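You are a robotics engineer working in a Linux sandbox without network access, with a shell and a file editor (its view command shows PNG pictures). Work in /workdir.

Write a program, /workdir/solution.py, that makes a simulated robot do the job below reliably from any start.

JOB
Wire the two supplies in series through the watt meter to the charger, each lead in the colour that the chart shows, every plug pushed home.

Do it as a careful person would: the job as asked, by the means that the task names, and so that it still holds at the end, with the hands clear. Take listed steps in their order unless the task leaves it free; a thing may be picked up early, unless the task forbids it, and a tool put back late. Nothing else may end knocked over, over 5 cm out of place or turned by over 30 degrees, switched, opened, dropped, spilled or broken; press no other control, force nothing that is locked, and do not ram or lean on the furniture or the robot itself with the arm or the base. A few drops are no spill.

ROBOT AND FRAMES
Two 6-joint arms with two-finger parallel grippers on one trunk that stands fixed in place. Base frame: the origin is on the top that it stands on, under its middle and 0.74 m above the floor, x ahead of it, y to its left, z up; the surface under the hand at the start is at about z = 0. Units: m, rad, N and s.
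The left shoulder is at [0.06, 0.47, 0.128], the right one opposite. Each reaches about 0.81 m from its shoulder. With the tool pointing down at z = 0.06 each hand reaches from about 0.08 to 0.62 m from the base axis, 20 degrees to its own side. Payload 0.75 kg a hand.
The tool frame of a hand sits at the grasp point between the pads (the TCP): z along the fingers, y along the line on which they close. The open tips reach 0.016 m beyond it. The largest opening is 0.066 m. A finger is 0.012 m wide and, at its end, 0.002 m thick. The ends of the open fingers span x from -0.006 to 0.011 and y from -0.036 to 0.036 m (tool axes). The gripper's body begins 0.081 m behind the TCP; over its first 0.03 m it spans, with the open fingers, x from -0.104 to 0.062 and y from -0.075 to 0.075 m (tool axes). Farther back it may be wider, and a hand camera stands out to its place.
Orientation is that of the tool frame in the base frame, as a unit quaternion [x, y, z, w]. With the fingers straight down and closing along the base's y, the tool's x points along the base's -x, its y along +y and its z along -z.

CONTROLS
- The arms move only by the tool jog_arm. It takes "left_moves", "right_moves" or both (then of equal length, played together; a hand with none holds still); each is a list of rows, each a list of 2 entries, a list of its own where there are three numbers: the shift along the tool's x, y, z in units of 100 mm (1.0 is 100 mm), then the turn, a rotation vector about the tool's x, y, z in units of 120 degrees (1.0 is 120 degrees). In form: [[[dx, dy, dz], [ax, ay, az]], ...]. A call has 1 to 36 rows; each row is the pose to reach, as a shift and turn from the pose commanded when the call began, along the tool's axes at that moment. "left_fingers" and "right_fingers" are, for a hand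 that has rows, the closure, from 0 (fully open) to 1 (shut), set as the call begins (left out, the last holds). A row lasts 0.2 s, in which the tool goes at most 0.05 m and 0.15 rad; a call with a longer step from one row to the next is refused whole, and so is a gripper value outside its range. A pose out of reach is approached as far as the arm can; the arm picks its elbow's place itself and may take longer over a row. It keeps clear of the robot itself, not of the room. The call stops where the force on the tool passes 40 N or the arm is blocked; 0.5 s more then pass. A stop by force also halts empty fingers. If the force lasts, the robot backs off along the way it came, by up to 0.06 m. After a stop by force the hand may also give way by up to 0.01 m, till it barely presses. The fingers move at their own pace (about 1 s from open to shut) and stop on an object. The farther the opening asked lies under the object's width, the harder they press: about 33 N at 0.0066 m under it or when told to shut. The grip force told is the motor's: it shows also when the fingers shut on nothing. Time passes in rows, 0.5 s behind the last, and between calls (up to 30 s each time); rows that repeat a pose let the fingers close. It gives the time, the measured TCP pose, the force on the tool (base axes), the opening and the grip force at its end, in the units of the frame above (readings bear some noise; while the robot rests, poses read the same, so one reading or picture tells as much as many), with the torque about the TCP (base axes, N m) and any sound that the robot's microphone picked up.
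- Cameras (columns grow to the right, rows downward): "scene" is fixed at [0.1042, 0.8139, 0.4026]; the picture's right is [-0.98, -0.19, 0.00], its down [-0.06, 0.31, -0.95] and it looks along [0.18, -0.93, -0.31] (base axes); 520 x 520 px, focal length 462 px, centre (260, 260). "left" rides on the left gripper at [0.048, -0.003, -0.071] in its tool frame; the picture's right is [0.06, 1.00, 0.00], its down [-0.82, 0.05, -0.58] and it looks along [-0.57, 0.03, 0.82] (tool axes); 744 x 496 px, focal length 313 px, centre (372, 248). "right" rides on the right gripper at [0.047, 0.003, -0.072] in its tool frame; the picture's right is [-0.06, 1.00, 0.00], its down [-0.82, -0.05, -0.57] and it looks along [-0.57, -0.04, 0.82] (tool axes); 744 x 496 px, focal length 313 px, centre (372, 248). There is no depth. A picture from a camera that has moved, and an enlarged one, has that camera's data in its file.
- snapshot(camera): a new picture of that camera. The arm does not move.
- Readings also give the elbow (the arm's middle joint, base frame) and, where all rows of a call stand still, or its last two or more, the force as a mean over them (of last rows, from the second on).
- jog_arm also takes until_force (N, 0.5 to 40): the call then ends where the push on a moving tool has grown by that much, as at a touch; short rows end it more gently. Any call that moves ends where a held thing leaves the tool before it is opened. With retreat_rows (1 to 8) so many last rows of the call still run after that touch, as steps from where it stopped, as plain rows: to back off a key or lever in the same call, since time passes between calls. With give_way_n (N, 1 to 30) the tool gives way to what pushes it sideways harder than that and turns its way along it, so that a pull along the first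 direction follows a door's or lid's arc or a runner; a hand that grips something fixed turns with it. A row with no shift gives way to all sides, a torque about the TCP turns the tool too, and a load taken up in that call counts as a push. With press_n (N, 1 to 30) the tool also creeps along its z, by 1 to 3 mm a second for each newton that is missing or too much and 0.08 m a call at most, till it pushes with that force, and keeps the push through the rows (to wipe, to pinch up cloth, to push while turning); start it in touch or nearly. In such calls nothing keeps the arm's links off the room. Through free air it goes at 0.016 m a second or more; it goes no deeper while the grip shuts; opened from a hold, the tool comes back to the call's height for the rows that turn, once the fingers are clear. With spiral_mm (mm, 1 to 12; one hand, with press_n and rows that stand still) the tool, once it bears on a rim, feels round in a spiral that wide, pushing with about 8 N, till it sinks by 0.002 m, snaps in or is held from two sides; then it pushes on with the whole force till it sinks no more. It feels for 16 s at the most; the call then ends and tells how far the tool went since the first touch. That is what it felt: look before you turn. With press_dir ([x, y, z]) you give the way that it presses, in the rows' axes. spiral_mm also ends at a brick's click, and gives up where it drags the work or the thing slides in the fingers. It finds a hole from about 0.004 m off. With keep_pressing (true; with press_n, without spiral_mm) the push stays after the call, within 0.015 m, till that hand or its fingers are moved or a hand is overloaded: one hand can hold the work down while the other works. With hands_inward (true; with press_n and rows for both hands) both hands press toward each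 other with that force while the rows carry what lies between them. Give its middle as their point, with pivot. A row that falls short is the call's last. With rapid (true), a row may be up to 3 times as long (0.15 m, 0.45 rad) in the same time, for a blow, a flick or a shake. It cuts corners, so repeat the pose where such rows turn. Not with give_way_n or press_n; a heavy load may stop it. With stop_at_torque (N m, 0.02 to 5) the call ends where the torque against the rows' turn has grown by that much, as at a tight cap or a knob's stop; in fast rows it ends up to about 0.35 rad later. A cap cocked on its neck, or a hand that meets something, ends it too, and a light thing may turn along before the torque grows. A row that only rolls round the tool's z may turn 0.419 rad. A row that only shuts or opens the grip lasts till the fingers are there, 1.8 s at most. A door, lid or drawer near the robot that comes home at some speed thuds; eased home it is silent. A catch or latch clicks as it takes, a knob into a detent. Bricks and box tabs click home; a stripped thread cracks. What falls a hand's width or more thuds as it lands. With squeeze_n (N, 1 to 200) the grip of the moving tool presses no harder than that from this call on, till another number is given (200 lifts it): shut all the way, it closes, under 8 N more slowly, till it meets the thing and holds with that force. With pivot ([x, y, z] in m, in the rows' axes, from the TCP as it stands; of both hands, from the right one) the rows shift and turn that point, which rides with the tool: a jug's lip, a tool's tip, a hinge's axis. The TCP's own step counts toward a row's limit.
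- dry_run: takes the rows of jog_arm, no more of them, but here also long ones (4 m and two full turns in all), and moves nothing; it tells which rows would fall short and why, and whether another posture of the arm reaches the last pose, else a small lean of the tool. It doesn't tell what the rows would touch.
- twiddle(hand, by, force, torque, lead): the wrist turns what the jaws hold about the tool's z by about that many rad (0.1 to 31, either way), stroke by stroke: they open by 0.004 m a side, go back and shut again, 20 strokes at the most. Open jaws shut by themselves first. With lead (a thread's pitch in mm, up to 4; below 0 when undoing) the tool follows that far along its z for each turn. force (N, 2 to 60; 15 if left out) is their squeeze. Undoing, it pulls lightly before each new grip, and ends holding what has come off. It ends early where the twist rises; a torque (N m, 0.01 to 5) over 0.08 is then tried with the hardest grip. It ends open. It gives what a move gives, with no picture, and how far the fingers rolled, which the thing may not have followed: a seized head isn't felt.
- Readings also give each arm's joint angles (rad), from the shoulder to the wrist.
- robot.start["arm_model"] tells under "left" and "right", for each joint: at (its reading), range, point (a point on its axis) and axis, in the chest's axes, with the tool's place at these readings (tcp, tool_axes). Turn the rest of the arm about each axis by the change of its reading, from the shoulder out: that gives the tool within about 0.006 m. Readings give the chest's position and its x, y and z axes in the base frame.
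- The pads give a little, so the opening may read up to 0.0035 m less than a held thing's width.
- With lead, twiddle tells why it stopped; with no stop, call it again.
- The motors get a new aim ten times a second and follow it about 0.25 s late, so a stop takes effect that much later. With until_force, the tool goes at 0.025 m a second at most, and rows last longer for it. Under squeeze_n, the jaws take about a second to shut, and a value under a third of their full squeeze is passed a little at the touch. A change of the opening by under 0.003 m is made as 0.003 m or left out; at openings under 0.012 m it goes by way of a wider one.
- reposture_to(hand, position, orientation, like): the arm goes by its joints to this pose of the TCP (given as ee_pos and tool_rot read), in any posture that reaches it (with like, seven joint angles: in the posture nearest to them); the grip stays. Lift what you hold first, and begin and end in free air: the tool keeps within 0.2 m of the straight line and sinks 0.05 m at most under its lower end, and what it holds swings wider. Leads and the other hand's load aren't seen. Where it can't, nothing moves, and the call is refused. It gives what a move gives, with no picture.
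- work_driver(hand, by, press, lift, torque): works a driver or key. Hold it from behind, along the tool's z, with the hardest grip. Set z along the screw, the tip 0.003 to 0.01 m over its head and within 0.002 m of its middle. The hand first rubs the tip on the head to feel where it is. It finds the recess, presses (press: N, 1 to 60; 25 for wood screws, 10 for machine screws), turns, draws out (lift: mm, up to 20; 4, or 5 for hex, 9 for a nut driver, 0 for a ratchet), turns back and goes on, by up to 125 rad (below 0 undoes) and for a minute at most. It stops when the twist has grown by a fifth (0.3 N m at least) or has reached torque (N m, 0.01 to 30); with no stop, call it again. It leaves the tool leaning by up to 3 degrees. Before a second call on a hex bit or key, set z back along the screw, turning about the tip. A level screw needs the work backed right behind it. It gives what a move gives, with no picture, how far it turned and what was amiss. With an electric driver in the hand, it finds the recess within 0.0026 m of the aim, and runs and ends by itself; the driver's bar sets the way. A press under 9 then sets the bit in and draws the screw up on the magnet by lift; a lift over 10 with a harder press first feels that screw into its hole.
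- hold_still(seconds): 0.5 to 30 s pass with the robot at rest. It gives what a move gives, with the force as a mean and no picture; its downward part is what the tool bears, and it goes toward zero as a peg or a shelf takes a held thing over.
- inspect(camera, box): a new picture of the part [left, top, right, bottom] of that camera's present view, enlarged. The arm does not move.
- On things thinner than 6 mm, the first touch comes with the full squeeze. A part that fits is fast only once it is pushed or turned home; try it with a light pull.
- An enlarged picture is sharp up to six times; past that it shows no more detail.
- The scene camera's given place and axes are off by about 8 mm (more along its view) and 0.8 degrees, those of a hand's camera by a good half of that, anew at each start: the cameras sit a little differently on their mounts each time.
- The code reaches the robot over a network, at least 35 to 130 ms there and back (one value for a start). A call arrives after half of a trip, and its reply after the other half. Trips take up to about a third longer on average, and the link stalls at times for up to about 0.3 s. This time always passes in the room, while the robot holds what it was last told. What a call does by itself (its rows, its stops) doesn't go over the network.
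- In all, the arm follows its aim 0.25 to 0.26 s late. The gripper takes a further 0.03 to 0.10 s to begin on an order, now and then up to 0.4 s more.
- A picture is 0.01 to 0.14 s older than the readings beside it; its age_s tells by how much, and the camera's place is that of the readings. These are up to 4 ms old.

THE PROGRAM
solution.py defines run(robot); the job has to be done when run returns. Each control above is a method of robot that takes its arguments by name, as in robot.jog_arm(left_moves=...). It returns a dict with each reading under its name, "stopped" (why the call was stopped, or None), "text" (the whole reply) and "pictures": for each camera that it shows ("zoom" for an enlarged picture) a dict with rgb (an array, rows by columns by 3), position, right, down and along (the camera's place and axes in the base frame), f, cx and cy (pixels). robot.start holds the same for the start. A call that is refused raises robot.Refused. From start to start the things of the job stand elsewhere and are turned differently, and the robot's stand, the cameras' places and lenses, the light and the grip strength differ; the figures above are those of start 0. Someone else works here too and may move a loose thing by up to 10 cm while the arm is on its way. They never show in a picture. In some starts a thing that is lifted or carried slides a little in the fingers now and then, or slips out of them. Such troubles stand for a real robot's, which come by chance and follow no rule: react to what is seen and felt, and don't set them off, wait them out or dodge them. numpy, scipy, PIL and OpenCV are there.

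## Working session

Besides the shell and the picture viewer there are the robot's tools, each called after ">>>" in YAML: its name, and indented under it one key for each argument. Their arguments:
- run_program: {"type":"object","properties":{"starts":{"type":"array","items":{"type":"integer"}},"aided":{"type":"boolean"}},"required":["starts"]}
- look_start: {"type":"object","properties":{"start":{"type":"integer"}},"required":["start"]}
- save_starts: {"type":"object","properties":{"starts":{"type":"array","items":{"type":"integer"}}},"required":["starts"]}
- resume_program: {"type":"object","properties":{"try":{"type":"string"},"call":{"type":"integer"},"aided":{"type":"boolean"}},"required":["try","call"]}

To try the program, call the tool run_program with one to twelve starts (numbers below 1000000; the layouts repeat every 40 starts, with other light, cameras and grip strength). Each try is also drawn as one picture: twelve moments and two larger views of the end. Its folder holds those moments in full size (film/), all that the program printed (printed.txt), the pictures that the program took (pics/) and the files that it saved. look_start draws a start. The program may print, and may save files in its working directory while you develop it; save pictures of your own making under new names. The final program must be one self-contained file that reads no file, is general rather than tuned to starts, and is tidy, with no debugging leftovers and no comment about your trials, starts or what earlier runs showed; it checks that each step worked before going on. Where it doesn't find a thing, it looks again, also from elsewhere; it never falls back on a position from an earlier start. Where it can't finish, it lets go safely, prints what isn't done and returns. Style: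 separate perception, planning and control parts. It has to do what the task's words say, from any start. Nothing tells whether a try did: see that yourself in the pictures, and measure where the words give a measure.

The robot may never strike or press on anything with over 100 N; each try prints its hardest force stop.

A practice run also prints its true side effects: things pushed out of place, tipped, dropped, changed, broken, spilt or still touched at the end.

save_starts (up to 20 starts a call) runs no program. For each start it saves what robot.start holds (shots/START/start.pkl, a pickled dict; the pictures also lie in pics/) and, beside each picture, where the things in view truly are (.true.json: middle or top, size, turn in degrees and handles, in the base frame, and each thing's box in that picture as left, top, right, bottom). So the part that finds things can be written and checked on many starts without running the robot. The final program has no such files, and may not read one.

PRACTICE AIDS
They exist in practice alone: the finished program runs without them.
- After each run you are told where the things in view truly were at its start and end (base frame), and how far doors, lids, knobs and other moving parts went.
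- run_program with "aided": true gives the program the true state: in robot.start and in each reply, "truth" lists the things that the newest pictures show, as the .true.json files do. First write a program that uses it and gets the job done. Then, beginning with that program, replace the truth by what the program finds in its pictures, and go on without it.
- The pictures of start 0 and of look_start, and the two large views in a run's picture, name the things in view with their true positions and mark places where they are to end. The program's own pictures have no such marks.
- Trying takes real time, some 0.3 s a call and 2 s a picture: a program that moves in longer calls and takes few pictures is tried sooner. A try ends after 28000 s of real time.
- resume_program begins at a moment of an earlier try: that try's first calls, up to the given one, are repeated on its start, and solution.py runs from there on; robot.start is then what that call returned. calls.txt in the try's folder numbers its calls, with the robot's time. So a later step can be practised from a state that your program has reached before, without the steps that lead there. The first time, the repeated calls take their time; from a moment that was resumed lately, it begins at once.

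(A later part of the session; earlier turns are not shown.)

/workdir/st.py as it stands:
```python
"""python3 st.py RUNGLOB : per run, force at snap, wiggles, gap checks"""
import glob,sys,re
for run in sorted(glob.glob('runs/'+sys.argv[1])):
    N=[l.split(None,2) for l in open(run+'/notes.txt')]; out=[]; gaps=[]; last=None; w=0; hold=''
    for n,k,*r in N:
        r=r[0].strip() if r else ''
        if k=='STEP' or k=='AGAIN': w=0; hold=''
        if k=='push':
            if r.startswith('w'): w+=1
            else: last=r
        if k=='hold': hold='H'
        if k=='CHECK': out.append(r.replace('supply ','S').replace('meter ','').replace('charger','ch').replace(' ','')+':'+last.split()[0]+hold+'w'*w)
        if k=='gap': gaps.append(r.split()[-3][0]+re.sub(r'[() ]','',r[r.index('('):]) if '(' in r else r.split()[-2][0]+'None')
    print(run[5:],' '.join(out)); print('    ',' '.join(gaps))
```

>>> run_program:
  starts: [121,125,130,134,136,138,141,143,144,146,150,152]
  aided: true

```text
start 121: the program ran to its end; ended at 1615 s after 841 calls; force stops 0; side effects: none; picture: runs/021_start121/film.png
truly, at the start (base frame, m): yellow lead middle [0.136, 0.07, 0.003]; yellow banana plug middle [0.241, 0.088, 0.007], turned -97.0 degrees; yellow banana plug middle [0.233, 0.027, 0.007], turned -97.0 degrees; black lead middle [0.219, 0.189, 0.003]; black banana plug middle [0.323, 0.213, 0.007], turned -94.0 degrees; black banana plug middle [0.319, 0.151, 0.007], turned -94.0 degrees; red lead middle [0.16, -0.095, 0.005]; red banana plug middle [0.253, -0.077, 0.008], turned 109.0 degrees; red banana plug middle [0.237, -0.154, 0.007], turned 45.0 degrees; black lead middle [0.204, 0.007, 0.004]; black banana plug middle [0.305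, 0.02, 0.007], turned -94.0 degrees; black banana plug middle [0.301, -0.041, 0.007], turned -94.0 degrees; red lead middle [0.189, -0.204, 0.003]; red banana plug middle [0.295, -0.203, 0.007], turned -107.0 degrees; red banana plug middle [0.278, -0.263, 0.007], turned -106.0 degrees; charging rig middle [0.455, 0.042, 0.043], turned -90.0 degrees
truly, at the end (base frame, m): yellow lead middle [0.266, 0.205, 0.03]; yellow banana plug middle [0.357, 0.264, 0.042], turned -90.0 degrees; yellow banana plug middle [0.356, 0.209, 0.042], turned -90.0 degrees; black lead middle [0.268, 0.207, 0.028]; black banana plug middle [0.358, 0.304, 0.042], turned -90.0 degrees; black banana plug middle [0.357, 0.106, 0.042], turned -91.0 degrees; red lead middle [0.27, 0.121, 0.031]; red banana plug middle [0.357, 0.169, 0.042], turned 90.0 degrees; red banana plug middle [0.357, 0.066, 0.042], turned 89.0 degrees; black lead middle [0.257, 0.018, 0.038]; black banana plug middle [0.234, 0.193, 0.011], turned -14.0 degrees; black banana plug middle [0.356, -0.11, 0.042], turned -91.0 degrees; red lead middle [0.258, -0.088, 0.024]; red banana plug middle [0.357, -0.026, 0.042], turned -90.0 degrees; red banana plug middle [0.356, -0.15, 0.042], turned -90.0 degrees
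result False
filled 9 steps 36 retries 0 again 0 setbacks 25

start 125: the program ran to its end; ended at 1196 s after 605 calls; force stops 1, the hardest at 40 N; side effects: none; picture: runs/021_start125/film.png
truly, at the start (base frame, m): yellow lead middle [0.204, 0.304, 0.006]; yellow banana plug middle [0.281, 0.236, 0.007], turned -148.0 degrees; yellow banana plug middle [0.239, 0.203, 0.007], turned -145.0 degrees; black lead middle [0.208, 0.308, 0.028]; black banana plug middle [0.278, 0.379, 0.007], turned -55.0 degrees; black banana plug middle [0.312, 0.317, 0.009], turned 6.0 degrees; red lead middle [0.176, -0.011, 0.003]; red banana plug middle [0.283, -0.003, 0.007], turned -103.0 degrees; red banana plug middle [0.268, -0.063, 0.007], turned -103.0 degrees; black lead middle [0.17, 0.083, 0.003]; black banana plug middle [0.263, 0.132, 0.007], turned -78.0 degrees; black banana plug middle [0.276, 0.072, 0.007], turned -79.0 degrees; red lead middle [0.32, -0.243, 0.003]; red banana plug middle [0.425, -0.227, 0.007], turned -98.0 degrees; red banana plug middle [0.416, -0.288, 0.007], turned -98.0 degrees; charging rig middle [0.451, 0.112, 0.043], turned -90.0 degrees
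truly, at the end (base frame, m): yellow lead middle [0.253, 0.307, 0.028]; yellow banana plug middle [0.353, 0.335, 0.042], turned -90.0 degrees; yellow banana plug middle [0.353, 0.28, 0.042], turned -90.0 degrees; black lead middle [0.263, 0.274, 0.03]; black banana plug middle [0.352, 0.374, 0.042], turned -89.0 degrees; black banana plug middle [0.354, 0.176, 0.042], turned -92.0 degrees; red lead middle [0.323, 0.142, 0.045]; red banana plug middle [0.353, 0.239, 0.042], turned -89.0 degrees; red banana plug middle [0.354, 0.135, 0.042], turned -89.0 degrees; black lead middle [0.255, 0.021, 0.024]; black banana plug middle [0.35, 0.084, 0.042], turned -90.0 degrees; black banana plug middle [0.354, -0.04, 0.042], turned -90.0 degrees; red lead middle [0.256, -0.019, 0.026]; red banana plug middle [0.354, 0.044, 0.042], turned -90.0 degrees; red banana plug middle [0.354, -0.08, 0.042], turned -90.0 degrees
result False
filled 10 steps 11 retries 0 again 4 setbacks 0

start 130: the program ran to its end; ended at 999 s after 510 calls; force stops 0; side effects: none; picture: runs/021_start130/film.png
truly, at the start (base frame, m): yellow lead middle [0.196, 0.099, 0.003]; yellow banana plug middle [0.294, 0.149, 0.007], turned -77.0 degrees; yellow banana plug middle [0.299, 0.085, 0.007], turned -80.0 degrees; black lead middle [0.277, 0.335, 0.003]; black banana plug middle [0.377, 0.371, 0.007], turned -87.0 degrees; black banana plug middle [0.38, 0.31, 0.007], turned -87.0 degrees; red lead middle [0.2, -0.097, 0.003]; red banana plug middle [0.302, -0.067, 0.007], turned -90.0 degrees; red banana plug middle [0.302, -0.129, 0.007], turned -90.0 degrees; black lead middle [0.202, -0.04, 0.029]; black banana plug middle [0.287, 0.014, 0.009], turned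 -148.0 degrees; black banana plug middle [0.302, -0.043, 0.007], turned -163.0 degrees; red lead middle [0.21, -0.245, 0.003]; red banana plug middle [0.313, -0.219, 0.007], turned -93.0 degrees; red banana plug middle [0.31, -0.281, 0.007], turned -93.0 degrees; charging rig middle [0.463, -0.022, 0.043], turned -91.0 degrees
truly, at the end (base frame, m): yellow lead middle [0.267, 0.174, 0.025]; yellow banana plug middle [0.367, 0.202, 0.042], turned -91.0 degrees; yellow banana plug middle [0.366, 0.147, 0.042], turned -91.0 degrees; black lead middle [0.278, 0.143, 0.025]; black banana plug middle [0.368, 0.241, 0.042], turned -90.0 degrees; black banana plug middle [0.366, 0.043, 0.042], turned -91.0 degrees; red lead middle [0.299, 0.027, 0.073]; red banana plug middle [0.367, 0.106, 0.042], turned -90.0 degrees; red banana plug middle [0.365, 0.002, 0.042], turned -90.0 degrees; black lead middle [0.265, -0.109, 0.029]; black banana plug middle [0.365, -0.049, 0.042], turned -91.0 degrees; black banana plug middle [0.363, -0.173, 0.042], turned -91.0 degrees; red lead middle [0.265, -0.15, 0.027]; red banana plug middle [0.364, -0.089, 0.042], turned -90.0 degrees; red banana plug middle [0.363, -0.213, 0.042], turned -91.0 degrees
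result True
filled 10 steps 11 retries 0 again 0 setbacks 0

start 134: the program ran to its end; ended at 1032 s after 549 calls; force stops 0; side effects: none; picture: runs/021_start134/film.png
truly, at the start (base frame, m): yellow lead middle [0.206, 0.142, 0.003]; yellow banana plug middle [0.297, 0.196, 0.007], turned -76.0 degrees; yellow banana plug middle [0.312, 0.136, 0.007], turned -76.0 degrees; black lead middle [0.113, 0.173, 0.004]; black banana plug middle [0.207, 0.223, 0.007], turned -80.0 degrees; black banana plug middle [0.22, 0.159, 0.007], turned -80.0 degrees; red lead middle [0.145, -0.055, 0.003]; red banana plug middle [0.251, -0.049, 0.007], turned -104.0 degrees; red banana plug middle [0.237, -0.109, 0.007], turned -104.0 degrees; black lead middle [0.205, 0.037, 0.003]; black banana plug middle [0.3, 0.085, 0.007], turned -80.0 degrees; black banana plug middle [0.31, 0.024, 0.007], turned -80.0 degrees; red lead middle [0.18, -0.214, 0.003]; red banana plug middle [0.285, -0.233, 0.007], turned -117.0 degrees; red banana plug middle [0.256, -0.288, 0.007], turned -117.0 degrees; charging rig middle [0.449, 0.004, 0.043], turned -90.0 degrees
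truly, at the end (base frame, m): yellow lead middle [0.251, 0.198, 0.022]; yellow banana plug middle [0.35, 0.226, 0.042], turned -90.0 degrees; yellow banana plug middle [0.35, 0.171, 0.042], turned -90.0 degrees; black lead middle [0.26, 0.166, 0.028]; black banana plug middle [0.35, 0.266, 0.042], turned -89.0 degrees; black banana plug middle [0.35, 0.068, 0.042], turned -91.0 degrees; red lead middle [0.25, 0.079, 0.028]; red banana plug middle [0.35, 0.131, 0.042], turned -90.0 degrees; red banana plug middle [0.351, 0.027, 0.042], turned -90.0 degrees; black lead middle [0.252, -0.087, 0.026]; black banana plug middle [0.351, -0.025, 0.042], turned -90.0 degrees; black banana plug middle [0.351, -0.149, 0.042], turned -90.0 degrees; red lead middle [0.253, -0.127, 0.024]; red banana plug middle [0.351, -0.065, 0.042], turned -90.0 degrees; red banana plug middle [0.351, -0.189, 0.042], turned -90.0 degrees
result True
filled 10 steps 14 retries 0 again 0 setbacks 0

start 136: the program ran to its end; ended at 1069 s after 543 calls; force stops 0; side effects: none; picture: runs/021_start136/film.png
truly, at the start (base frame, m): yellow lead middle [0.149, 0.259, 0.005]; yellow banana plug middle [0.246, 0.208, 0.007], turned -135.0 degrees; yellow banana plug middle [0.182, 0.154, 0.007], turned -145.0 degrees; black lead middle [0.114, 0.316, 0.006]; black banana plug middle [0.202, 0.335, 0.01], turned 112.0 degrees; black banana plug middle [0.201, 0.265, 0.011], turned 53.0 degrees; red lead middle [0.126, -0.114, 0.003]; red banana plug middle [0.212, -0.051, 0.007], turned -71.0 degrees; red banana plug middle [0.233, -0.11, 0.007], turned -71.0 degrees; black lead middle [0.132, 0.007, 0.003]; black banana plug middle [0.223, 0.062, 0.007],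 turned -76.0 degrees; black banana plug middle [0.238, 0.002, 0.007], turned -76.0 degrees; red lead middle [0.164, -0.269, 0.003]; red banana plug middle [0.26, -0.222, 0.007], turned -80.0 degrees; red banana plug middle [0.27, -0.283, 0.007], turned -80.0 degrees; charging rig middle [0.41, -0.006, 0.043], turned -91.0 degrees
truly, at the end (base frame, m): yellow lead middle [0.239, 0.23, 0.063]; yellow banana plug middle [0.314, 0.218, 0.042], turned -91.0 degrees; yellow banana plug middle [0.314, 0.163, 0.042], turned -91.0 degrees; black lead middle [0.23, 0.164, 0.039]; black banana plug middle [0.315, 0.258, 0.042], turned -91.0 degrees; black banana plug middle [0.313, 0.059, 0.042], turned 89.0 degrees; red lead middle [0.213, 0.068, 0.045]; red banana plug middle [0.314, 0.123, 0.042], turned -90.0 degrees; red banana plug middle [0.313, 0.019, 0.042], turned -91.0 degrees; black lead middle [0.213, -0.093, 0.026]; black banana plug middle [0.312, -0.032, 0.042], turned -92.0 degrees; black banana plug middle [0.31, -0.157, 0.042], turned -91.0 degrees; red lead middle [0.213, -0.134, 0.024]; red banana plug middle [0.311, -0.073, 0.042], turned -90.0 degrees; red banana plug middle [0.31, -0.197, 0.042], turned -91.0 degrees
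result True
filled 10 steps 11 retries 0 again 0 setbacks 0

start 138: the program ran to its end; ended at 1106 s after 562 calls; force stops 0; side effects: none; picture: runs/021_start138/film.png
truly, at the start (base frame, m): yellow lead middle [0.21, 0.175, 0.003]; yellow banana plug middle [0.311, 0.208, 0.007], turned -89.0 degrees; yellow banana plug middle [0.312, 0.146, 0.007], turned -89.0 degrees; black lead middle [0.127, 0.229, 0.004]; black banana plug middle [0.234, 0.224, 0.007], turned -110.0 degrees; black banana plug middle [0.211, 0.162, 0.007], turned -112.0 degrees; red lead middle [0.153, -0.12, 0.003]; red banana plug middle [0.243, -0.062, 0.007], turned -74.0 degrees; red banana plug middle [0.26, -0.122, 0.007], turned -74.0 degrees; black lead middle [0.184, 0.049, 0.003]; black banana plug middle [0.283, 0.087, 0.007], turned -86.0 degrees; black banana plug middle [0.288, 0.025, 0.007], turned -86.0 degrees; red lead middle [0.151, -0.25, 0.003]; red banana plug middle [0.236, -0.187, 0.007], turned -71.0 degrees; red banana plug middle [0.257, -0.246, 0.007], turned -71.0 degrees; charging rig middle [0.447, -0.02, 0.043], turned -90.0 degrees
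truly, at the end (base frame, m): yellow lead middle [0.245, 0.179, 0.03]; yellow banana plug middle [0.347, 0.202, 0.042], turned -89.0 degrees; yellow banana plug middle [0.347, 0.147, 0.042], turned -90.0 degrees; black lead middle [0.258, 0.141, 0.026]; black banana plug middle [0.347, 0.241, 0.042], turned -89.0 degrees; black banana plug middle [0.348, 0.043, 0.042], turned -90.0 degrees; red lead middle [0.249, 0.054, 0.026]; red banana plug middle [0.348, 0.107, 0.042], turned -89.0 degrees; red banana plug middle [0.348, 0.003, 0.042], turned -89.0 degrees; black lead middle [0.25, -0.11, 0.032]; black banana plug middle [0.349, -0.049, 0.042], turned -89.0 degrees; black banana plug middle [0.35, -0.173, 0.042], turned -90.0 degrees; red lead middle [0.251, -0.152, 0.024]; red banana plug middle [0.349, -0.089, 0.042], turned -89.0 degrees; red banana plug middle [0.35, -0.213, 0.042], turned -90.0 degrees
result True
filled 10 steps 13 retries 0 again 0 setbacks 0

start 141: the program ran to its end; ended at 1086 s after 556 calls; force stops 0; side effects: none; picture: runs/021_start141/film.png
truly, at the start (base frame, m): yellow lead middle [0.197, 0.168, 0.003]; yellow banana plug middle [0.272, 0.243, 0.007], turned -62.0 degrees; yellow banana plug middle [0.301, 0.188, 0.007], turned -62.0 degrees; black lead middle [0.323, 0.358, 0.003]; black banana plug middle [0.405, 0.426, 0.007], turned -67.0 degrees; black banana plug middle [0.429, 0.369, 0.007], turned -67.0 degrees; red lead middle [0.216, 0.065, 0.003]; red banana plug middle [0.33, 0.066, 0.007], turned -102.0 degrees; red banana plug middle [0.296, 0.004, 0.007], turned -106.0 degrees; black lead middle [0.213, 0.07, 0.006]; black banana plug middle [0.314, 0.101, 0.007],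 turned -90.0 degrees; black banana plug middle [0.315, 0.041, 0.007], turned -88.0 degrees; red lead middle [0.195, -0.203, 0.003]; red banana plug middle [0.293, -0.162, 0.007], turned -84.0 degrees; red banana plug middle [0.299, -0.223, 0.007], turned -84.0 degrees; charging rig middle [0.457, 0.032, 0.043], turned -89.0 degrees
truly, at the end (base frame, m): yellow lead middle [0.256, 0.224, 0.027]; yellow banana plug middle [0.356, 0.253, 0.042], turned -89.0 degrees; yellow banana plug middle [0.356, 0.198, 0.042], turned -89.0 degrees; black lead middle [0.268, 0.192, 0.027]; black banana plug middle [0.356, 0.293, 0.042], turned -89.0 degrees; black banana plug middle [0.359, 0.094, 0.042], turned -90.0 degrees; red lead middle [0.259, 0.105, 0.022]; red banana plug middle [0.358, 0.158, 0.042], turned -89.0 degrees; red banana plug middle [0.356, 0.054, 0.042], turned -89.0 degrees; black lead middle [0.336, -0.014, 0.052]; black banana plug middle [0.36, 0.003, 0.042], turned -91.0 degrees; black banana plug middle [0.362, -0.121, 0.042], turned -90.0 degrees; red lead middle [0.263, -0.101, 0.024]; red banana plug middle [0.361, -0.038, 0.042], turned -89.0 degrees; red banana plug middle [0.361, -0.162, 0.042], turned -89.0 degrees
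result False
filled 10 steps 11 retries 0 again 3 setbacks 0

start 143: the program ran to its end; ended at 1028 s after 520 calls; force stops 0; side effects: none; picture: runs/021_start143/film.png
truly, at the start (base frame, m): yellow lead middle [0.119, 0.072, 0.004]; black lead middle [0.31, 0.341, 0.003]; black banana plug middle [0.411, 0.307, 0.007], turned -92.0 degrees; red lead middle [0.21, -0.075, 0.003]; red banana plug middle [0.314, -0.056, 0.007], turned -97.0 degrees; red banana plug middle [0.307, -0.117, 0.007], turned -97.0 degrees; black lead middle [0.209, 0.02, 0.003]; black banana plug middle [0.311, 0.049, 0.007], turned -91.0 degrees; black banana plug middle [0.31, -0.013, 0.007], turned -91.0 degrees; red lead middle [0.211, -0.228, 0.003]; red banana plug middle [0.312, -0.196, 0.007], turned -89.0 degrees; red banana plug middle [0.313, -0.258, 0.007], turned -89.0 degrees; charging rig middle [0.452, -0.018, 0.043], turned -89.0 degrees; wiring chart middle [0.606, 0.116, 0.162], turned -90.0 degrees
truly, at the end (base frame, m): yellow lead middle [0.251, 0.174, 0.029]; yellow banana plug middle [0.351, 0.203, 0.042], turned -89.0 degrees; yellow banana plug middle [0.352, 0.148, 0.042], turned -89.0 degrees; black lead middle [0.262, 0.141, 0.029]; black banana plug middle [0.35, 0.243, 0.042], turned -89.0 degrees; black banana plug middle [0.353, 0.044, 0.042], turned -90.0 degrees; red lead middle [0.254, 0.053, 0.032]; red banana plug middle [0.352, 0.108, 0.042], turned -89.0 degrees; red banana plug middle [0.354, 0.004, 0.042], turned -89.0 degrees; black lead middle [0.257, -0.111, 0.025]; black banana plug middle [0.355, -0.048, 0.042], turned -89.0 degrees; black banana plug middle [0.356, -0.172, 0.042], turned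 -89.0 degrees; red lead middle [0.259, -0.152, 0.023]; red banana plug middle [0.356, -0.088, 0.042], turned -89.0 degrees; red banana plug middle [0.358, -0.212, 0.042], turned -89.0 degrees
result True
filled 10 steps 11 retries 0 again 0 setbacks 0

start 144: the program ran to its end; ended at 1057 s after 547 calls; force stops 0; side effects: none; picture: runs/021_start144/film.png
truly, at the start (base frame, m): yellow lead middle [0.196, 0.12, 0.003]; yellow banana plug middle [0.295, 0.16, 0.007], turned -85.0 degrees; yellow banana plug middle [0.299, 0.096, 0.007], turned -85.0 degrees; black banana plug middle [0.238, 0.298, 0.007], turned -70.0 degrees; black banana plug middle [0.26, 0.24, 0.007], turned -70.0 degrees; red lead middle [0.175, -0.021, 0.004]; red banana plug middle [0.274, 0.018, 0.007], turned -84.0 degrees; red banana plug middle [0.278, -0.042, 0.007], turned -86.0 degrees; black lead middle [0.207, 0.008, 0.003]; black banana plug middle [0.302, 0.041, 0.007], turned -89.0 degrees; black banana plug middle [0.314, -0.011, 0.007], turned -86.0 degrees; red lead middle [0.18, -0.168, 0.003]; red banana plug middle [0.287, -0.171, 0.007], turned -109.0 degrees; red banana plug middle [0.267, -0.23, 0.007], turned -109.0 degrees; charging rig middle [0.461, 0.037, 0.043], turned -91.0 degrees; wiring chart middle [0.613, 0.02, 0.162], turned -90.0 degrees
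truly, at the end (base frame, m): yellow lead middle [0.266, 0.235, 0.022]; yellow banana plug middle [0.365, 0.261, 0.042], turned -91.0 degrees; yellow banana plug middle [0.365, 0.206, 0.042], turned -91.0 degrees; black lead middle [0.274, 0.202, 0.028]; black banana plug middle [0.365, 0.301, 0.042], turned -90.0 degrees; black banana plug middle [0.363, 0.102, 0.042], turned -91.0 degrees; red lead middle [0.264, 0.115, 0.027]; red banana plug middle [0.364, 0.166, 0.042], turned -90.0 degrees; red banana plug middle [0.362, 0.062, 0.042], turned -91.0 degrees; black lead middle [0.263, -0.051, 0.024]; black banana plug middle [0.361, 0.01, 0.042], turned -90.0 degrees; black banana plug middle [0.361, -0.114, 0.042], turned -91.0 degrees; red lead middle [0.263, -0.091, 0.026]; red banana plug middle [0.361, -0.03, 0.042], turned -90.0 degrees; red banana plug middle [0.361, -0.154, 0.042], turned -91.0 degrees
result True
filled 10 steps 12 retries 1 again 0 setbacks 1

start 146: the program ran to its end; ended at 1168 s after 585 calls; force stops 0; side effects: none; picture: runs/021_start146/film.png
truly, at the start (base frame, m): yellow lead middle [0.14, 0.128, 0.004]; yellow banana plug middle [0.244, 0.151, 0.007], turned -94.0 degrees; yellow banana plug middle [0.238, 0.085, 0.007], turned -97.0 degrees; black lead middle [0.119, 0.235, 0.003]; black banana plug middle [0.217, 0.278, 0.007], turned -83.0 degrees; black banana plug middle [0.224, 0.216, 0.007], turned -83.0 degrees; red lead middle [0.192, -0.102, 0.003]; red banana plug middle [0.299, -0.096, 0.007], turned -104.0 degrees; red banana plug middle [0.284, -0.156, 0.007], turned -104.0 degrees; black lead middle [0.22, 0.091, 0.003]; black banana plug middle [0.323, 0.117, 0.007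], turned -93.0 degrees; black banana plug middle [0.319, 0.055, 0.007], turned -93.0 degrees; red lead middle [0.129, -0.217, 0.003]; red banana plug middle [0.233, -0.193, 0.007], turned -94.0 degrees; red banana plug middle [0.228, -0.254, 0.007], turned -94.0 degrees; charging rig middle [0.458, 0.033, 0.043], turned -91.0 degrees
truly, at the end (base frame, m): yellow lead middle [0.263, 0.23, 0.022]; yellow banana plug middle [0.362, 0.256, 0.042], turned -91.0 degrees; yellow banana plug middle [0.362, 0.201, 0.042], turned -91.0 degrees; black lead middle [0.273, 0.2, 0.029]; black banana plug middle [0.363, 0.296, 0.042], turned -90.0 degrees; black banana plug middle [0.361, 0.097, 0.042], turned -91.0 degrees; red lead middle [0.261, 0.111, 0.027]; red banana plug middle [0.361, 0.161, 0.042], turned -91.0 degrees; red banana plug middle [0.36, 0.057, 0.042], turned -91.0 degrees; black lead middle [0.261, -0.056, 0.023]; black banana plug middle [0.359, 0.005, 0.042], turned -90.0 degrees; black banana plug middle [0.358, -0.119, 0.042], turned -91.0 degrees; red lead middle [0.26, -0.096, 0.025]; red banana plug middle [0.359, -0.035, 0.042], turned -90.0 degrees; red banana plug middle [0.357, -0.159, 0.042], turned -90.0 degrees
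result True
filled 10 steps 13 retries 0 again 1 setbacks 0

start 150: the program ran to its end; ended at 1603 s after 846 calls; force stops 1, the hardest at 50 N; side effects: none; picture: runs/021_start150/film.png
truly, at the start (base frame, m): yellow lead middle [0.138, 0.206, 0.004]; yellow banana plug middle [0.234, 0.143, 0.007], turned -136.0 degrees; yellow banana plug middle [0.182, 0.121, 0.007], turned -129.0 degrees; black lead middle [0.125, 0.213, 0.006]; black banana plug middle [0.179, 0.299, 0.007], turned -54.0 degrees; black banana plug middle [0.24, 0.239, 0.007], turned -67.0 degrees; red lead middle [0.153, -0.092, 0.003]; red banana plug middle [0.255, -0.061, 0.007], turned -90.0 degrees; red banana plug middle [0.254, -0.123, 0.007], turned -90.0 degrees; black lead middle [0.117, 0.028, 0.003]; black banana plug middle [0.216, 0.067, 0.007], turned -86.0 degrees; black banana plug middle [0.221, 0.005, 0.007], turned -86.0 degrees; red lead middle [0.156, -0.191, 0.003]; red banana plug middle [0.257, -0.159, 0.007], turned -89.0 degrees; red banana plug middle [0.258, -0.221, 0.007], turned -89.0 degrees; charging rig middle [0.412, 0.037, 0.043], turned -90.0 degrees
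truly, at the end (base frame, m): yellow lead middle [0.221, 0.29, 0.025]; yellow banana plug middle [0.108, 0.318, 0.007], turned -83.0 degrees; yellow banana plug middle [0.163, 0.179, 0.007], turned -42.0 degrees; black lead middle [0.225, 0.201, 0.026]; black banana plug middle [0.315, 0.3, 0.042], turned -90.0 degrees; black banana plug middle [0.314, 0.102, 0.042], turned -91.0 degrees; red lead middle [0.286, 0.069, 0.053]; red banana plug middle [0.315, 0.165, 0.042], turned -90.0 degrees; red banana plug middle [0.314, 0.061, 0.042], turned -89.0 degrees; black lead middle [0.213, -0.052, 0.024]; black banana plug middle [0.31, 0.009, 0.042], turned -91.0 degrees; black banana plug middle [0.313, -0.115, 0.042], turned -91.0 degrees; red lead middle [0.214, -0.092, 0.026]; red banana plug middle [0.313, -0.031, 0.042], turned -90.0 degrees; red banana plug middle [0.312, -0.155, 0.042], turned -91.0 degrees
result False
filled 8 steps 29 retries 0 again 3 setbacks 13

start 152: the program ran to its end; ended at 1120 s after 567 calls; force stops 1, the hardest at 40 N; side effects: none; picture: runs/021_start152/film.png
truly, at the start (base frame, m): yellow lead middle [0.203, 0.141, 0.003]; yellow banana plug middle [0.306, 0.169, 0.007], turned -92.0 degrees; yellow banana plug middle [0.304, 0.107, 0.007], turned -92.0 degrees; black lead middle [0.113, 0.261, 0.003]; black banana plug middle [0.215, 0.229, 0.007], turned -91.0 degrees; red lead middle [0.183, -0.081, 0.003]; red banana plug middle [0.289, -0.067, 0.007], turned -99.0 degrees; red banana plug middle [0.279, -0.128, 0.007], turned -99.0 degrees; black lead middle [0.199, 0.023, 0.003]; black banana plug middle [0.301, 0.052, 0.007], turned -91.0 degrees; black banana plug middle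 [0.3, -0.01, 0.007], turned -91.0 degrees; red lead middle [0.316, -0.314, 0.003]; red banana plug middle [0.42, -0.292, 0.007], turned -95.0 degrees; red banana plug middle [0.415, -0.354, 0.007], turned -95.0 degrees; charging rig middle [0.456, 0.042, 0.043], turned -89.0 degrees; wiring chart middle [0.615, -0.012, 0.162], turned -90.0 degrees
truly, at the end (base frame, m): yellow lead middle [0.257, 0.235, 0.022]; yellow banana plug middle [0.355, 0.263, 0.042], turned -89.0 degrees; yellow banana plug middle [0.356, 0.208, 0.042], turned -89.0 degrees; black lead middle [0.266, 0.203, 0.028]; black banana plug middle [0.355, 0.303, 0.042], turned -89.0 degrees; black banana plug middle [0.357, 0.105, 0.042], turned -90.0 degrees; red lead middle [0.257, 0.115, 0.027]; red banana plug middle [0.356, 0.168, 0.042], turned -89.0 degrees; red banana plug middle [0.357, 0.064, 0.042], turned -90.0 degrees; black lead middle [0.261, -0.051, 0.024]; black banana plug middle [0.358, 0.012, 0.042], turned -89.0 degrees; black banana plug middle [0.36, -0.112, 0.042], turned -90.0 degrees; red lead middle [0.26, -0.092, 0.025]; red banana plug middle [0.356, -0.028, 0.042], turned -89.0 degrees; red banana plug middle [0.359, -0.152, 0.042], turned -89.0 degrees
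result True
filled 10 steps 12 retries 0 again 1 setbacks 1
```

```bash
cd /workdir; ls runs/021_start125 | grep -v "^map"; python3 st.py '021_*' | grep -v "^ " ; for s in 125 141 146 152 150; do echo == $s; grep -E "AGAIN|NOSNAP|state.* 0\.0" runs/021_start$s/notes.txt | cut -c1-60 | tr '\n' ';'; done
```

```text
cal.pkl
calls.txt
film
film.png
log.pkl
notes.txt
pics
printed.txt
solution.py
states.pkl
021_start121 S1-:22.5Hww in-:27.5w S1+:15w S2-:20w S2+:25Hw in+:20w out+:17.5w ch+:22.5Hw ch-:22.5Hw
021_start125 in-:20w S1-:15w S1+:17.5w S2-:20w S2+:12.5w in+:22.5w ch-:15w out+:25w ch+:20w
021_start130 S1+:17.5w S2-:15w in-:15w S1-:22.5Hww out+:27.5Hw ch+:22.5Hw S2+:20w in+:22.5w ch-:20w out-:25w
021_start134 S1+:15w S2-:20w out+:22.5w ch+:12.5w in-:17.5w S1-:15w ch-:20w out-:15w S2+:20w in+:25ww
021_start136 S1+:15w S2-:22.5Hw in-:22.5w S1-:25Hww out+:32.5Hw ch+:25Hww S2+:25Hw in+:25w ch-:22.5Hw out-:27.5w
021_start138 out+:32.5Hw ch+:27.5Hww S1+:20Hw S2-:27.5Hw ch-:17.5w out-:22.5w in-:25w S1-:20Hww S2+:25Hw in+:20w
021_start141 out+:20w ch+:15w S1+:15w S2-:15w ch-:17.5w out-:12.5 S2+:15w in-:27.5w S1-:17.5ww
021_start143 S1+:15w S2-:27.5Hw out+:30Hw ch+:27.5Hw S2+:22.5w in+:15w ch-:17.5w out-:22.5w in-:20w S1-:20Hw
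021_start144 S1-:17.5w in-:17.5w S1+:20Hw S2-:20w S2+:25Hw in+:20w ch-:15w out-:12.5w out+:17.5Hwww ch+:25Hw
021_start146 S1+:15w S2-:15w ch-:17.5w out-:15w S1-:20Hw in-:27.5w S2+:15w in+:15w ch+:22.5Hww
021_start150 in-:17.5w S1-:22.5Hww S2+:32.5Hw in+:22.5w ch-:25Hw out+:20w ch+:22.5Hw
021_start152 in-:25w S1-:17.5w S1+:17.5w S2-:20w S2+:22.5w in+:27.5w out-:20w ch+:27.5Hww
== 125
386 NOSNAP meter out -;491 state meter in + True 0.003495;493 state meter out - True 0.002426;499 AGAIN meter in + 0.003495;522 AGAIN meter out - 0.002426;543 state meter out - True 0.002467;545 AGAIN meter out - 0.002467;566 state meter out - True 0.002778;568 AGAIN meter out - 0.002778;589 state meter out - True 0.002737;599 state meter out - True 0.002752;== 141
352 NOSNAP meter in +;357 state meter in + True 0.00355;359 AGAIN meter in + 0.00355;380 state meter in + True 0.002647;382 AGAIN meter in + 0.002647;403 state meter in + True 0.002503;405 AGAIN meter in + 0.002503;548 state meter in + True 0.003058;== 146
491 NOSNAP meter out +;496 state meter out + True 0.003164;498 AGAIN meter out + 0.003164;== 152
379 NOSNAP charger -;384 state charger - True 0.003634;386 AGAIN charger - 0.003634;497 NOSNAP meter out +;== 150
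442 NOSNAP meter out -;447 state meter out - True 0.00256;449 AGAIN meter out - 0.00256;470 state meter out - True 0.002419;472 AGAIN meter out - 0.002419;493 state meter out - True 0.002554;495 AGAIN meter out - 0.002554;516 state meter out - True 0.002569;
```

```bash
cd /workdir; ls; wc -l src/*.py; ls runs | tail -30
```

```text
__pycache__
an1.py
an2.py
dev.py
ed.py
exp1.py
geo1.py
geo2.py
geo3.py
ins.py
jl.py
kin.py
lg.py
lib0.py
m.py
mont.py
mp.py
old
pics
rec.py
runs
sh.py
shots
sol_dev.py
solution.py
src
st.py
start0
t1.py
t10.py
t11.py
t2.py
t3.py
t4.py
t5.py
t6.py
t7.py
t8.py
t9.py
tmp
tr.py
   124 src/a_head.py
    47 src/a_kinematics.py
    65 src/b_view.py
   173 src/c_panel.py
   127 src/d_plug.py
    52 src/e_fingers.py
    74 src/f_calibration.py
   208 src/g_mat.py
   176 src/h_bench.py
   267 src/k_plan.py
   248 src/m_arm.py
    88 src/n_insertion.py
   122 src/o_lookout.py
   316 src/p_job.py
  2087 total
016_start49
016_start53
016_start67
017_start42
017_start49
017_start67
018_start49
018_start67
019_start45
019_start49
019_start53
019_start67
020_start42
020_start45
020_start49
020_start50
020_start53
020_start67
021_start121
021_start125
021_start130
021_start134
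021_start136
021_start138
021_start141
021_start143
021_start144
021_start146
021_start150
021_start152
```

```bash
cd /workdir; cat src/p_job.py
```

```text
# ======================================================================================
# Control: the job
# ======================================================================================

MOST_STEPS = 80
CARRY_HEIGHT = 0.075
HOLD_FORCE = 27.0
FIRST_PUSHES, LATER_PUSHES = np.arange(10, 36, 2.5), (10, 17, 22, 26, 42)
HOME_GAP = 2.3 * MM  # A plug that stands farther off the panel is not home.
PLUG_BOX = np.array(list(itertools.product((-0.05, 0.03), (-0.025, 0.025), (0.0,))))
SOCKET_BOX = np.array(list(itertools.product((0.0,), (-0.035, 0.035), (-0.014, 0.014))))


class Job:
    """The whole job.

    `filled` are the sockets with a plug, `standing` gives the gaps of those that are not home, and
    `unchecked` were worked on since they were last seen.
    """

    def __init__(self, robot):
        self.robot, start = Link(robot), robot.start
        chest = Pose(start["chest position"], np.array(start["chest axes"]).T)
        self.calibration = Calibration({side: Chain(start["arm_model"][side], chest) for side in SIDES})
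        self.hands = [Hand(self.robot, side, self.calibration) for side in SIDES]
        self.links = dict(LINKS)
        self.lookout, self.planner = Lookout(self.hands, self.calibration), Planner(self.hands, self.links)
        self.filled, self.standing, self.unchecked = set(), {}, set()
        self.pressed_again, self.phantoms = [], []

    @property
    def rig(self):
        return self.calibration.rig

    @property
    def to_press(self):
        return [name for name in self.standing if self.pressed_again.count(name) < 3]

    def colour_for(self, socket):
        return next(colour for link, colour in self.links.items() if socket in link)

    def run(self):
        """Do the job, step by step. True if a last look finds every plug home."""
        if not any(self.attempt(self.lookout.calibrate) for _ in range(3)):
            return False
        for _ in range(MOST_STEPS):
            if self.unchecked:
                self.attempt(self.check, [self.unchecked.pop()])
            elif self.to_press:
                self.attempt(self.press_again, self.to_press[0])
            elif len(self.filled) < len(SOCKETS):
                self.attempt(self.take_step)
            elif self.attempt(self.check_all) and len(self.filled) == len(SOCKETS) and not self.to_press:
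                return not self.standing
        return False

    def attempt(self, action, *arguments):
        """Do something, then clear the hands whether it worked or not. True if it worked."""
        try:
            action(*arguments)
            return True
        except Setback as setback:
            note("SETBACK", setback)
            return False
        finally:
            for hand in self.hands:
                self.clear(hand)

    def clear(self, hand):
        """Let go and take a hand up and away."""
        for back in (0.0, 0.02, 0.05) if hand.pose.p[2] < 0.3 else ():
            try:
                if hand.opening < 0.018:
                    hand.arm.grip(0.024)
                if back:
                    hand.go(hand.pose.shifted([-back, 0, 0.01]), speed=0.01)
                return self.lookout.park(hand)
            except Setback as setback:
                note("SETBACK in clear", setback)
                continue

    def helper_of(self, hand):
        return next(other for other in self.hands if other is not hand)

    # ---- Looking ----

    def survey(self):
        """Map the mat from above, and from other places as long as plugs are missing."""
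        maps = []
        for shift in ((0, 0, 0), (0.05, 0.05, 0), (-0.05, -0.04, -0.03)):
            maps += [self.lookout.mat_map(hand, shift) for hand in self.hands]
            bench = Bench(maps, self.rig, self.links, self.filled, self.phantoms)
            note("bench", bench.sure, " ".join("%s%.2f" % (p.colour[0], p.score) for p in bench.loose), bench=bench)
            if bench.sure:
                break
        return bench

    def check(self, sockets):
        """Look at neighbouring sockets and bring the record of them up to date.

        A socket that shows neither a plug nor its bare rim is looked at again from the side.
        """
        hand = self.planner.hand_for(self.rig, sockets[0])
        self.clear(self.helper_of(hand))
        for aside in (0.0, 0.02, -0.02):
            view, fix = self.lookout.look_at_sockets(hand, np.mean([socket_point(name)[1] for name in sockets]) + aside)
            gaps = {name: plug_gap(view, fix.camera, name, self.colour_for(name)) for name in sockets}
            if all(gaps[name] is not None or fix.support.get(name, 0) > 0.75 for name in sockets):
                break
        for name, gap in gaps.items():
            self.standing.pop(name, None)
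            self.filled.discard(name)
            if gap is not None:
                self.filled.add(name)
                if gap > HOME_GAP:
                    self.standing[name] = gap
            note("state", name, name in self.filled, self.standing.get(name))

    def check_all(self):
        names = list(SOCKETS)
        for pair in zip(names[::2], names[1::2]):
            self.check(pair)

    # ---- Moving leads ----

    def take_step(self):
        bench = self.survey()
        step = self.planner.next_step(bench)
        if step is None:
            self.phantoms.clear()
            self.planner.missed.clear()
            self.check_all()
            raise Setback("no loose plug is in sight and within reach")
        note("STEP", step.hand.side, step.plug.colour, step.plug.middle[:2] * 1000, round(step.plug.pose.yaw / DEG), step.socket or (step.spot and "spot%s" % (step.spot.p[:2] * 1000).round()) or "drag%s%s" % ((step.on_cable.p[:2] * 1000).round(), (step.shift[:2] * 1000).round()), "cost %.2f" % step.cost, [round(v) for v in (step.grip.behind / MM, step.grip.pitch / DEG, step.grip.roll / DEG, step.grip.yaw / DEG, step.grip.opening / MM)], bench=bench)
        tool = step.grip.tool(step.on_cable or step.plug.pose)
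        self.planner.missed.append(tool)
        step.hand.go(tool.shifted([0, 0, 0.13]), tool.shifted([0, 0, 0.07]), speed=0.046)
        if step.on_cable:
            return self.drag(step)
        held, taken_at = self.pick(step)
        try:
            if step.socket:
                self.unchecked.add(step.socket)
                self.plug_in(step.hand, step.plug.colour, held, step.socket)
            else:
                self.lay_down(step.hand, step.spot @ upright(held).inverse)
        except Setback as setback:
            note("SETBACK", setback)
            if 0.009 < step.hand.opening < 0.016:
                self.lay_down(step.hand, taken_at)
        else:
            self.planner.missed.pop()

    def come_down(self, hand, tool, height, opening):
        hand.go(tool.shifted([0, 0, height + 0.015]), tool.shifted([0, 0, height]), speed=0.012, opening=opening)
        note("miss", (hand.pose.p - tool.p - [0, 0, height]) * 1000)

    def pick(self, step):
        """Grip a plug on the mat. Returns its pose in the tool's frame, and the tool's pose."""
        hand, plug = step.hand, step.plug
        for height, reach in ((0.022, 0.025), (0.0, 0.005)):
            plug = plug_from_close(hand.look(plug.pose(PLUG_BOX * 1.3)), self.rig, plug, reach)
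            if plug is None:
                self.phantoms.append(step.plug)
                raise Setback("the plug is not where it was")
            note("plug at", (plug.middle - step.plug.middle) * 1000, rotation_vector(step.plug.pose.R.T @ plug.pose.R) / DEG)
            self.come_down(hand, step.grip.tool(plug.pose), height, step.grip.opening)
        self.lookout.correct_maps(step.plug, plug)
        held = between_pads(hand.pose.inverse @ plug.pose)
        hand.arm.grip(0.0)
        note("opening", hand.opening)
        if abs(hand.opening - 0.012) > 0.0022:
            raise Setback("the fingers didn't shut on the plug alone")
        return held, hand.pose

    def drag(self, step):
        """Take a plug's cable and drag the plug into the open."""
        hand = step.hand
        place = cable_from_close(hand.look(step.on_cable(PLUG_BOX)), self.rig, step.plug.colour, step.on_cable)
        if place is None:
            raise Setback("the cable is not where it was")
        tool = step.grip.tool(place)
        self.come_down(hand, tool, 0.0, step.grip.opening)
        hand.arm.grip(0.0)
        note("cable opening", hand.opening)
        hand.carry(tool.shifted([0, 0, 6 * MM]))
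        hand.carry(tool.shifted(step.shift + [0, 0, 6 * MM]))

    def bring(self, hand, tool):
        """Lift a held plug and carry it to above a pose of the tool, round the rig's corner if need be."""
        lifted = hand.pose.shifted([0, 0, CARRY_HEIGHT + 5 * MM - hand.pose.p[2]])
        above = tool.shifted([0, 0, lifted.p[2] - tool.p[2]])
        near = [pose.shifted(-self.rig.R[:, 0] * max(0.0, self.rig.inverse(pose.p)[0] + 0.055)) for pose in (lifted, above)]
        stops = [hand.pose]
        for stop in (lifted, *near, above):
            if np.abs(stop.twist_from(stops[-1])).max() > 4 * MM and (stop is above or hand.reaches(stop)):
                stops.append(stop)
        for stop in stops[1:]:
            hand.carry(stop)

    def lay_down(self, hand, tool):
        if np.linalg.norm((tool.p - hand.pose.p)[:2]) > 0.01:
            self.bring(hand, tool)
        hand.go(tool.shifted([0, 0, 2 * MM]), speed=0.012)

    # ---- Plugging in ----

    def in_hand(self, view, hand, colour, held):
        held = plug_in_hand(view, colour, held)
        if held is None or hand.opening < 0.009:
            raise Setback("the plug is no longer in the hand")
        note("held", held.p * 1000, np.arctan2(-held.R[2, 0], -held.R[0, 0]) / DEG)
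        return held

    def plug_in(self, hand, colour, held, socket):
        """Carry a held plug to its socket, line it up by eye and by touch, and push it home."""
        self.bring(hand, before_socket(self.rig, socket, 0.03) @ upright(held).inverse)
        held = self.in_hand(hand.look((hand.pose @ held)(PLUG_BOX)), hand, colour, held)
        for _ in range(4):
            held, insertion, sight_line = self.line_up(hand, colour, held, socket)
            if insertion.sound(sight_line) and insertion.enter() and self.press_home(insertion, socket, FIRST_PUSHES):
                self.filled.add(socket)
                note("CHECK" if insertion.snapped else "NOSNAP", socket)
                return hand.arm.grip(0.026)
            note("RETRY")
            insertion.back_out()
        raise Setback("the plug didn't go in")

    def line_up(self, hand, colour, held, socket):
        """Bring a held plug before its socket and see how the two stand to each other.

        Returns the plug's pose in the tool's frame, the insertion and the line of sight.
        """
        for _ in range(3):
            tools = [before_socket(self.rig, socket, gap) @ upright(held).inverse for gap in (0.017, 0.009)]
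            if clearance(self.rig, (), tools[1].shifted(self.rig.R[:, 0] * (0.009 + PIN_LENGTH)), 0.012) < 0.5 * MM:
                raise Setback("the plug has turned too far in the fingers")
            hand.go(*tools, speed=0.008)
            view = hand.look(np.vstack([(hand.pose @ held)([[-0.04, 0, 0]]), self.rig(socket_point(socket) + SOCKET_BOX)]))
            held, fix = self.in_hand(view, hand, colour, held), self.calibration.locate(view)
            if fix is None or fix.support.get(socket, 0) < 0.4:
                note("no rim", fix and fix.support)
                self.calibration.loosen_rig([5 * MM, 5 * MM, 1 * DEG])
                continue
            seen = (fix.camera @ hand.mount.inverse @ held).shifted(-socket_point(socket))
            note("tip", seen(PIN_TIP) * 1000, "axis", seen.R[1:, 0] / DEG)
            if np.linalg.norm(seen(PIN_TIP)[1:]) < 4.5 * MM and np.linalg.norm(seen.R[1:, 0]) < 3 * DEG:
                tip = hand.pose @ Pose(held(PIN_TIP))
                square = tip.moved(np.r_[-self.rig.R @ seen(PIN_TIP), self.rig.R @ np.cross(seen.R[:, 0], [1, 0, 0])])
                insertion = Insertion(hand, self.rig.R, held(PIN_TIP), square @ Pose(-held(PIN_TIP)))
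                return held, insertion, unit(square.p - view.camera.p)
            self.calibration.learn(view, fix)
        raise Setback("the socket was not made out")

    def press_home(self, insertion, socket, forces):
        """Push a plug along its axis, harder and harder, till it snaps in. False if the socket doesn't hold it.

        Before the push gets hard enough to turn the rig, the other hand holds that down.
        """
        helper, braced = self.helper_of(insertion.hand), False
        turning_force = 10.0 / (abs(socket_point(socket)[1]) + RIG_HALF_WIDTH)
        try:
            for force in forces:
                if insertion.snapped or insertion.depth > PIN_LENGTH + 6 * MM:
                    break
                if not braced and (force > turning_force or insertion.depth > PIN_LENGTH):
                    braced = True
                    self.hold_rig(helper, socket)
                if not insertion.press(force):
                    break
            return insertion.snapped or insertion.depth > CLASPED
        finally:
            shift = max(0.0, insertion.depth - PIN_LENGTH)
            insertion.hand.arm.relax()
            self.calibration.loosen_rig(np.array([0.5 * MM, 0.3 * MM, 0.1 * DEG]) * (1 + shift / MM))
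            if braced:
                helper.arm.relax()
                self.lookout.park(helper)

    def hold_rig(self, helper, socket):
        """Press the rig onto the mat with the idle hand's fingertips."""
        tool = self.planner.brace(self.rig, helper, socket)
        if tool:
            helper.go(tool.shifted([0, 0.03 * helper.sign, 0.2]), tool.shifted([0, 0, 0.04]), opening=0.0)
            helper.go(tool.shifted([0, 0, 5 * MM]), speed=0.01)
            for force in (8, HOLD_FORCE):
                helper.arm.push(helper.arm.angles, helper.arm.lag[:, 0], FINGERTIP * [0, 0, 1], [0, 0, -force])
                note("hold", self.rig.inverse(helper.pose(FINGERTIP * [0, 0, 1])) * 1000, np.round(helper.arm.told("wrist_force")))

    def press_again(self, socket):
        """Take hold of a plug that stands off the panel and push it home."""
        note("AGAIN", socket, self.standing[socket])
        self.pressed_again.append(socket)
        self.unchecked.add(socket)
        hand, plug = self.planner.hand_for(self.rig, socket), self.rig @ Pose(socket_point(socket) - [self.standing[socket], 0, 0])
        tool = Grip(behind=21 * MM).tool(plug)
        hand.go(tool.shifted([0, 0, 0.1]))
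        self.come_down(hand, tool, 0.0, 0.024)
        tip = (hand.pose.inverse @ plug)(PIN_TIP)
        hand.arm.grip(0.0)
        if abs(hand.opening - 0.012) < 0.0022:
            mouth = hand.pose.shifted(self.rig.R[:, 0] * (self.standing[socket] - PIN_LENGTH))
            self.press_home(Insertion(hand, self.rig.R, tip, mouth), socket, LATER_PUSHES)


def run(robot):
    job = Job(robot)
    if job.run():
        print("All five leads are plugged in, and every plug is home.")
        return
    for name in SOCKETS:
        if name not in job.filled or name in job.standing:
            print(f"Not done: the {job.colour_for(name)} plug for {name} is not home.")
    print("The job could not be finished and checked.")
```

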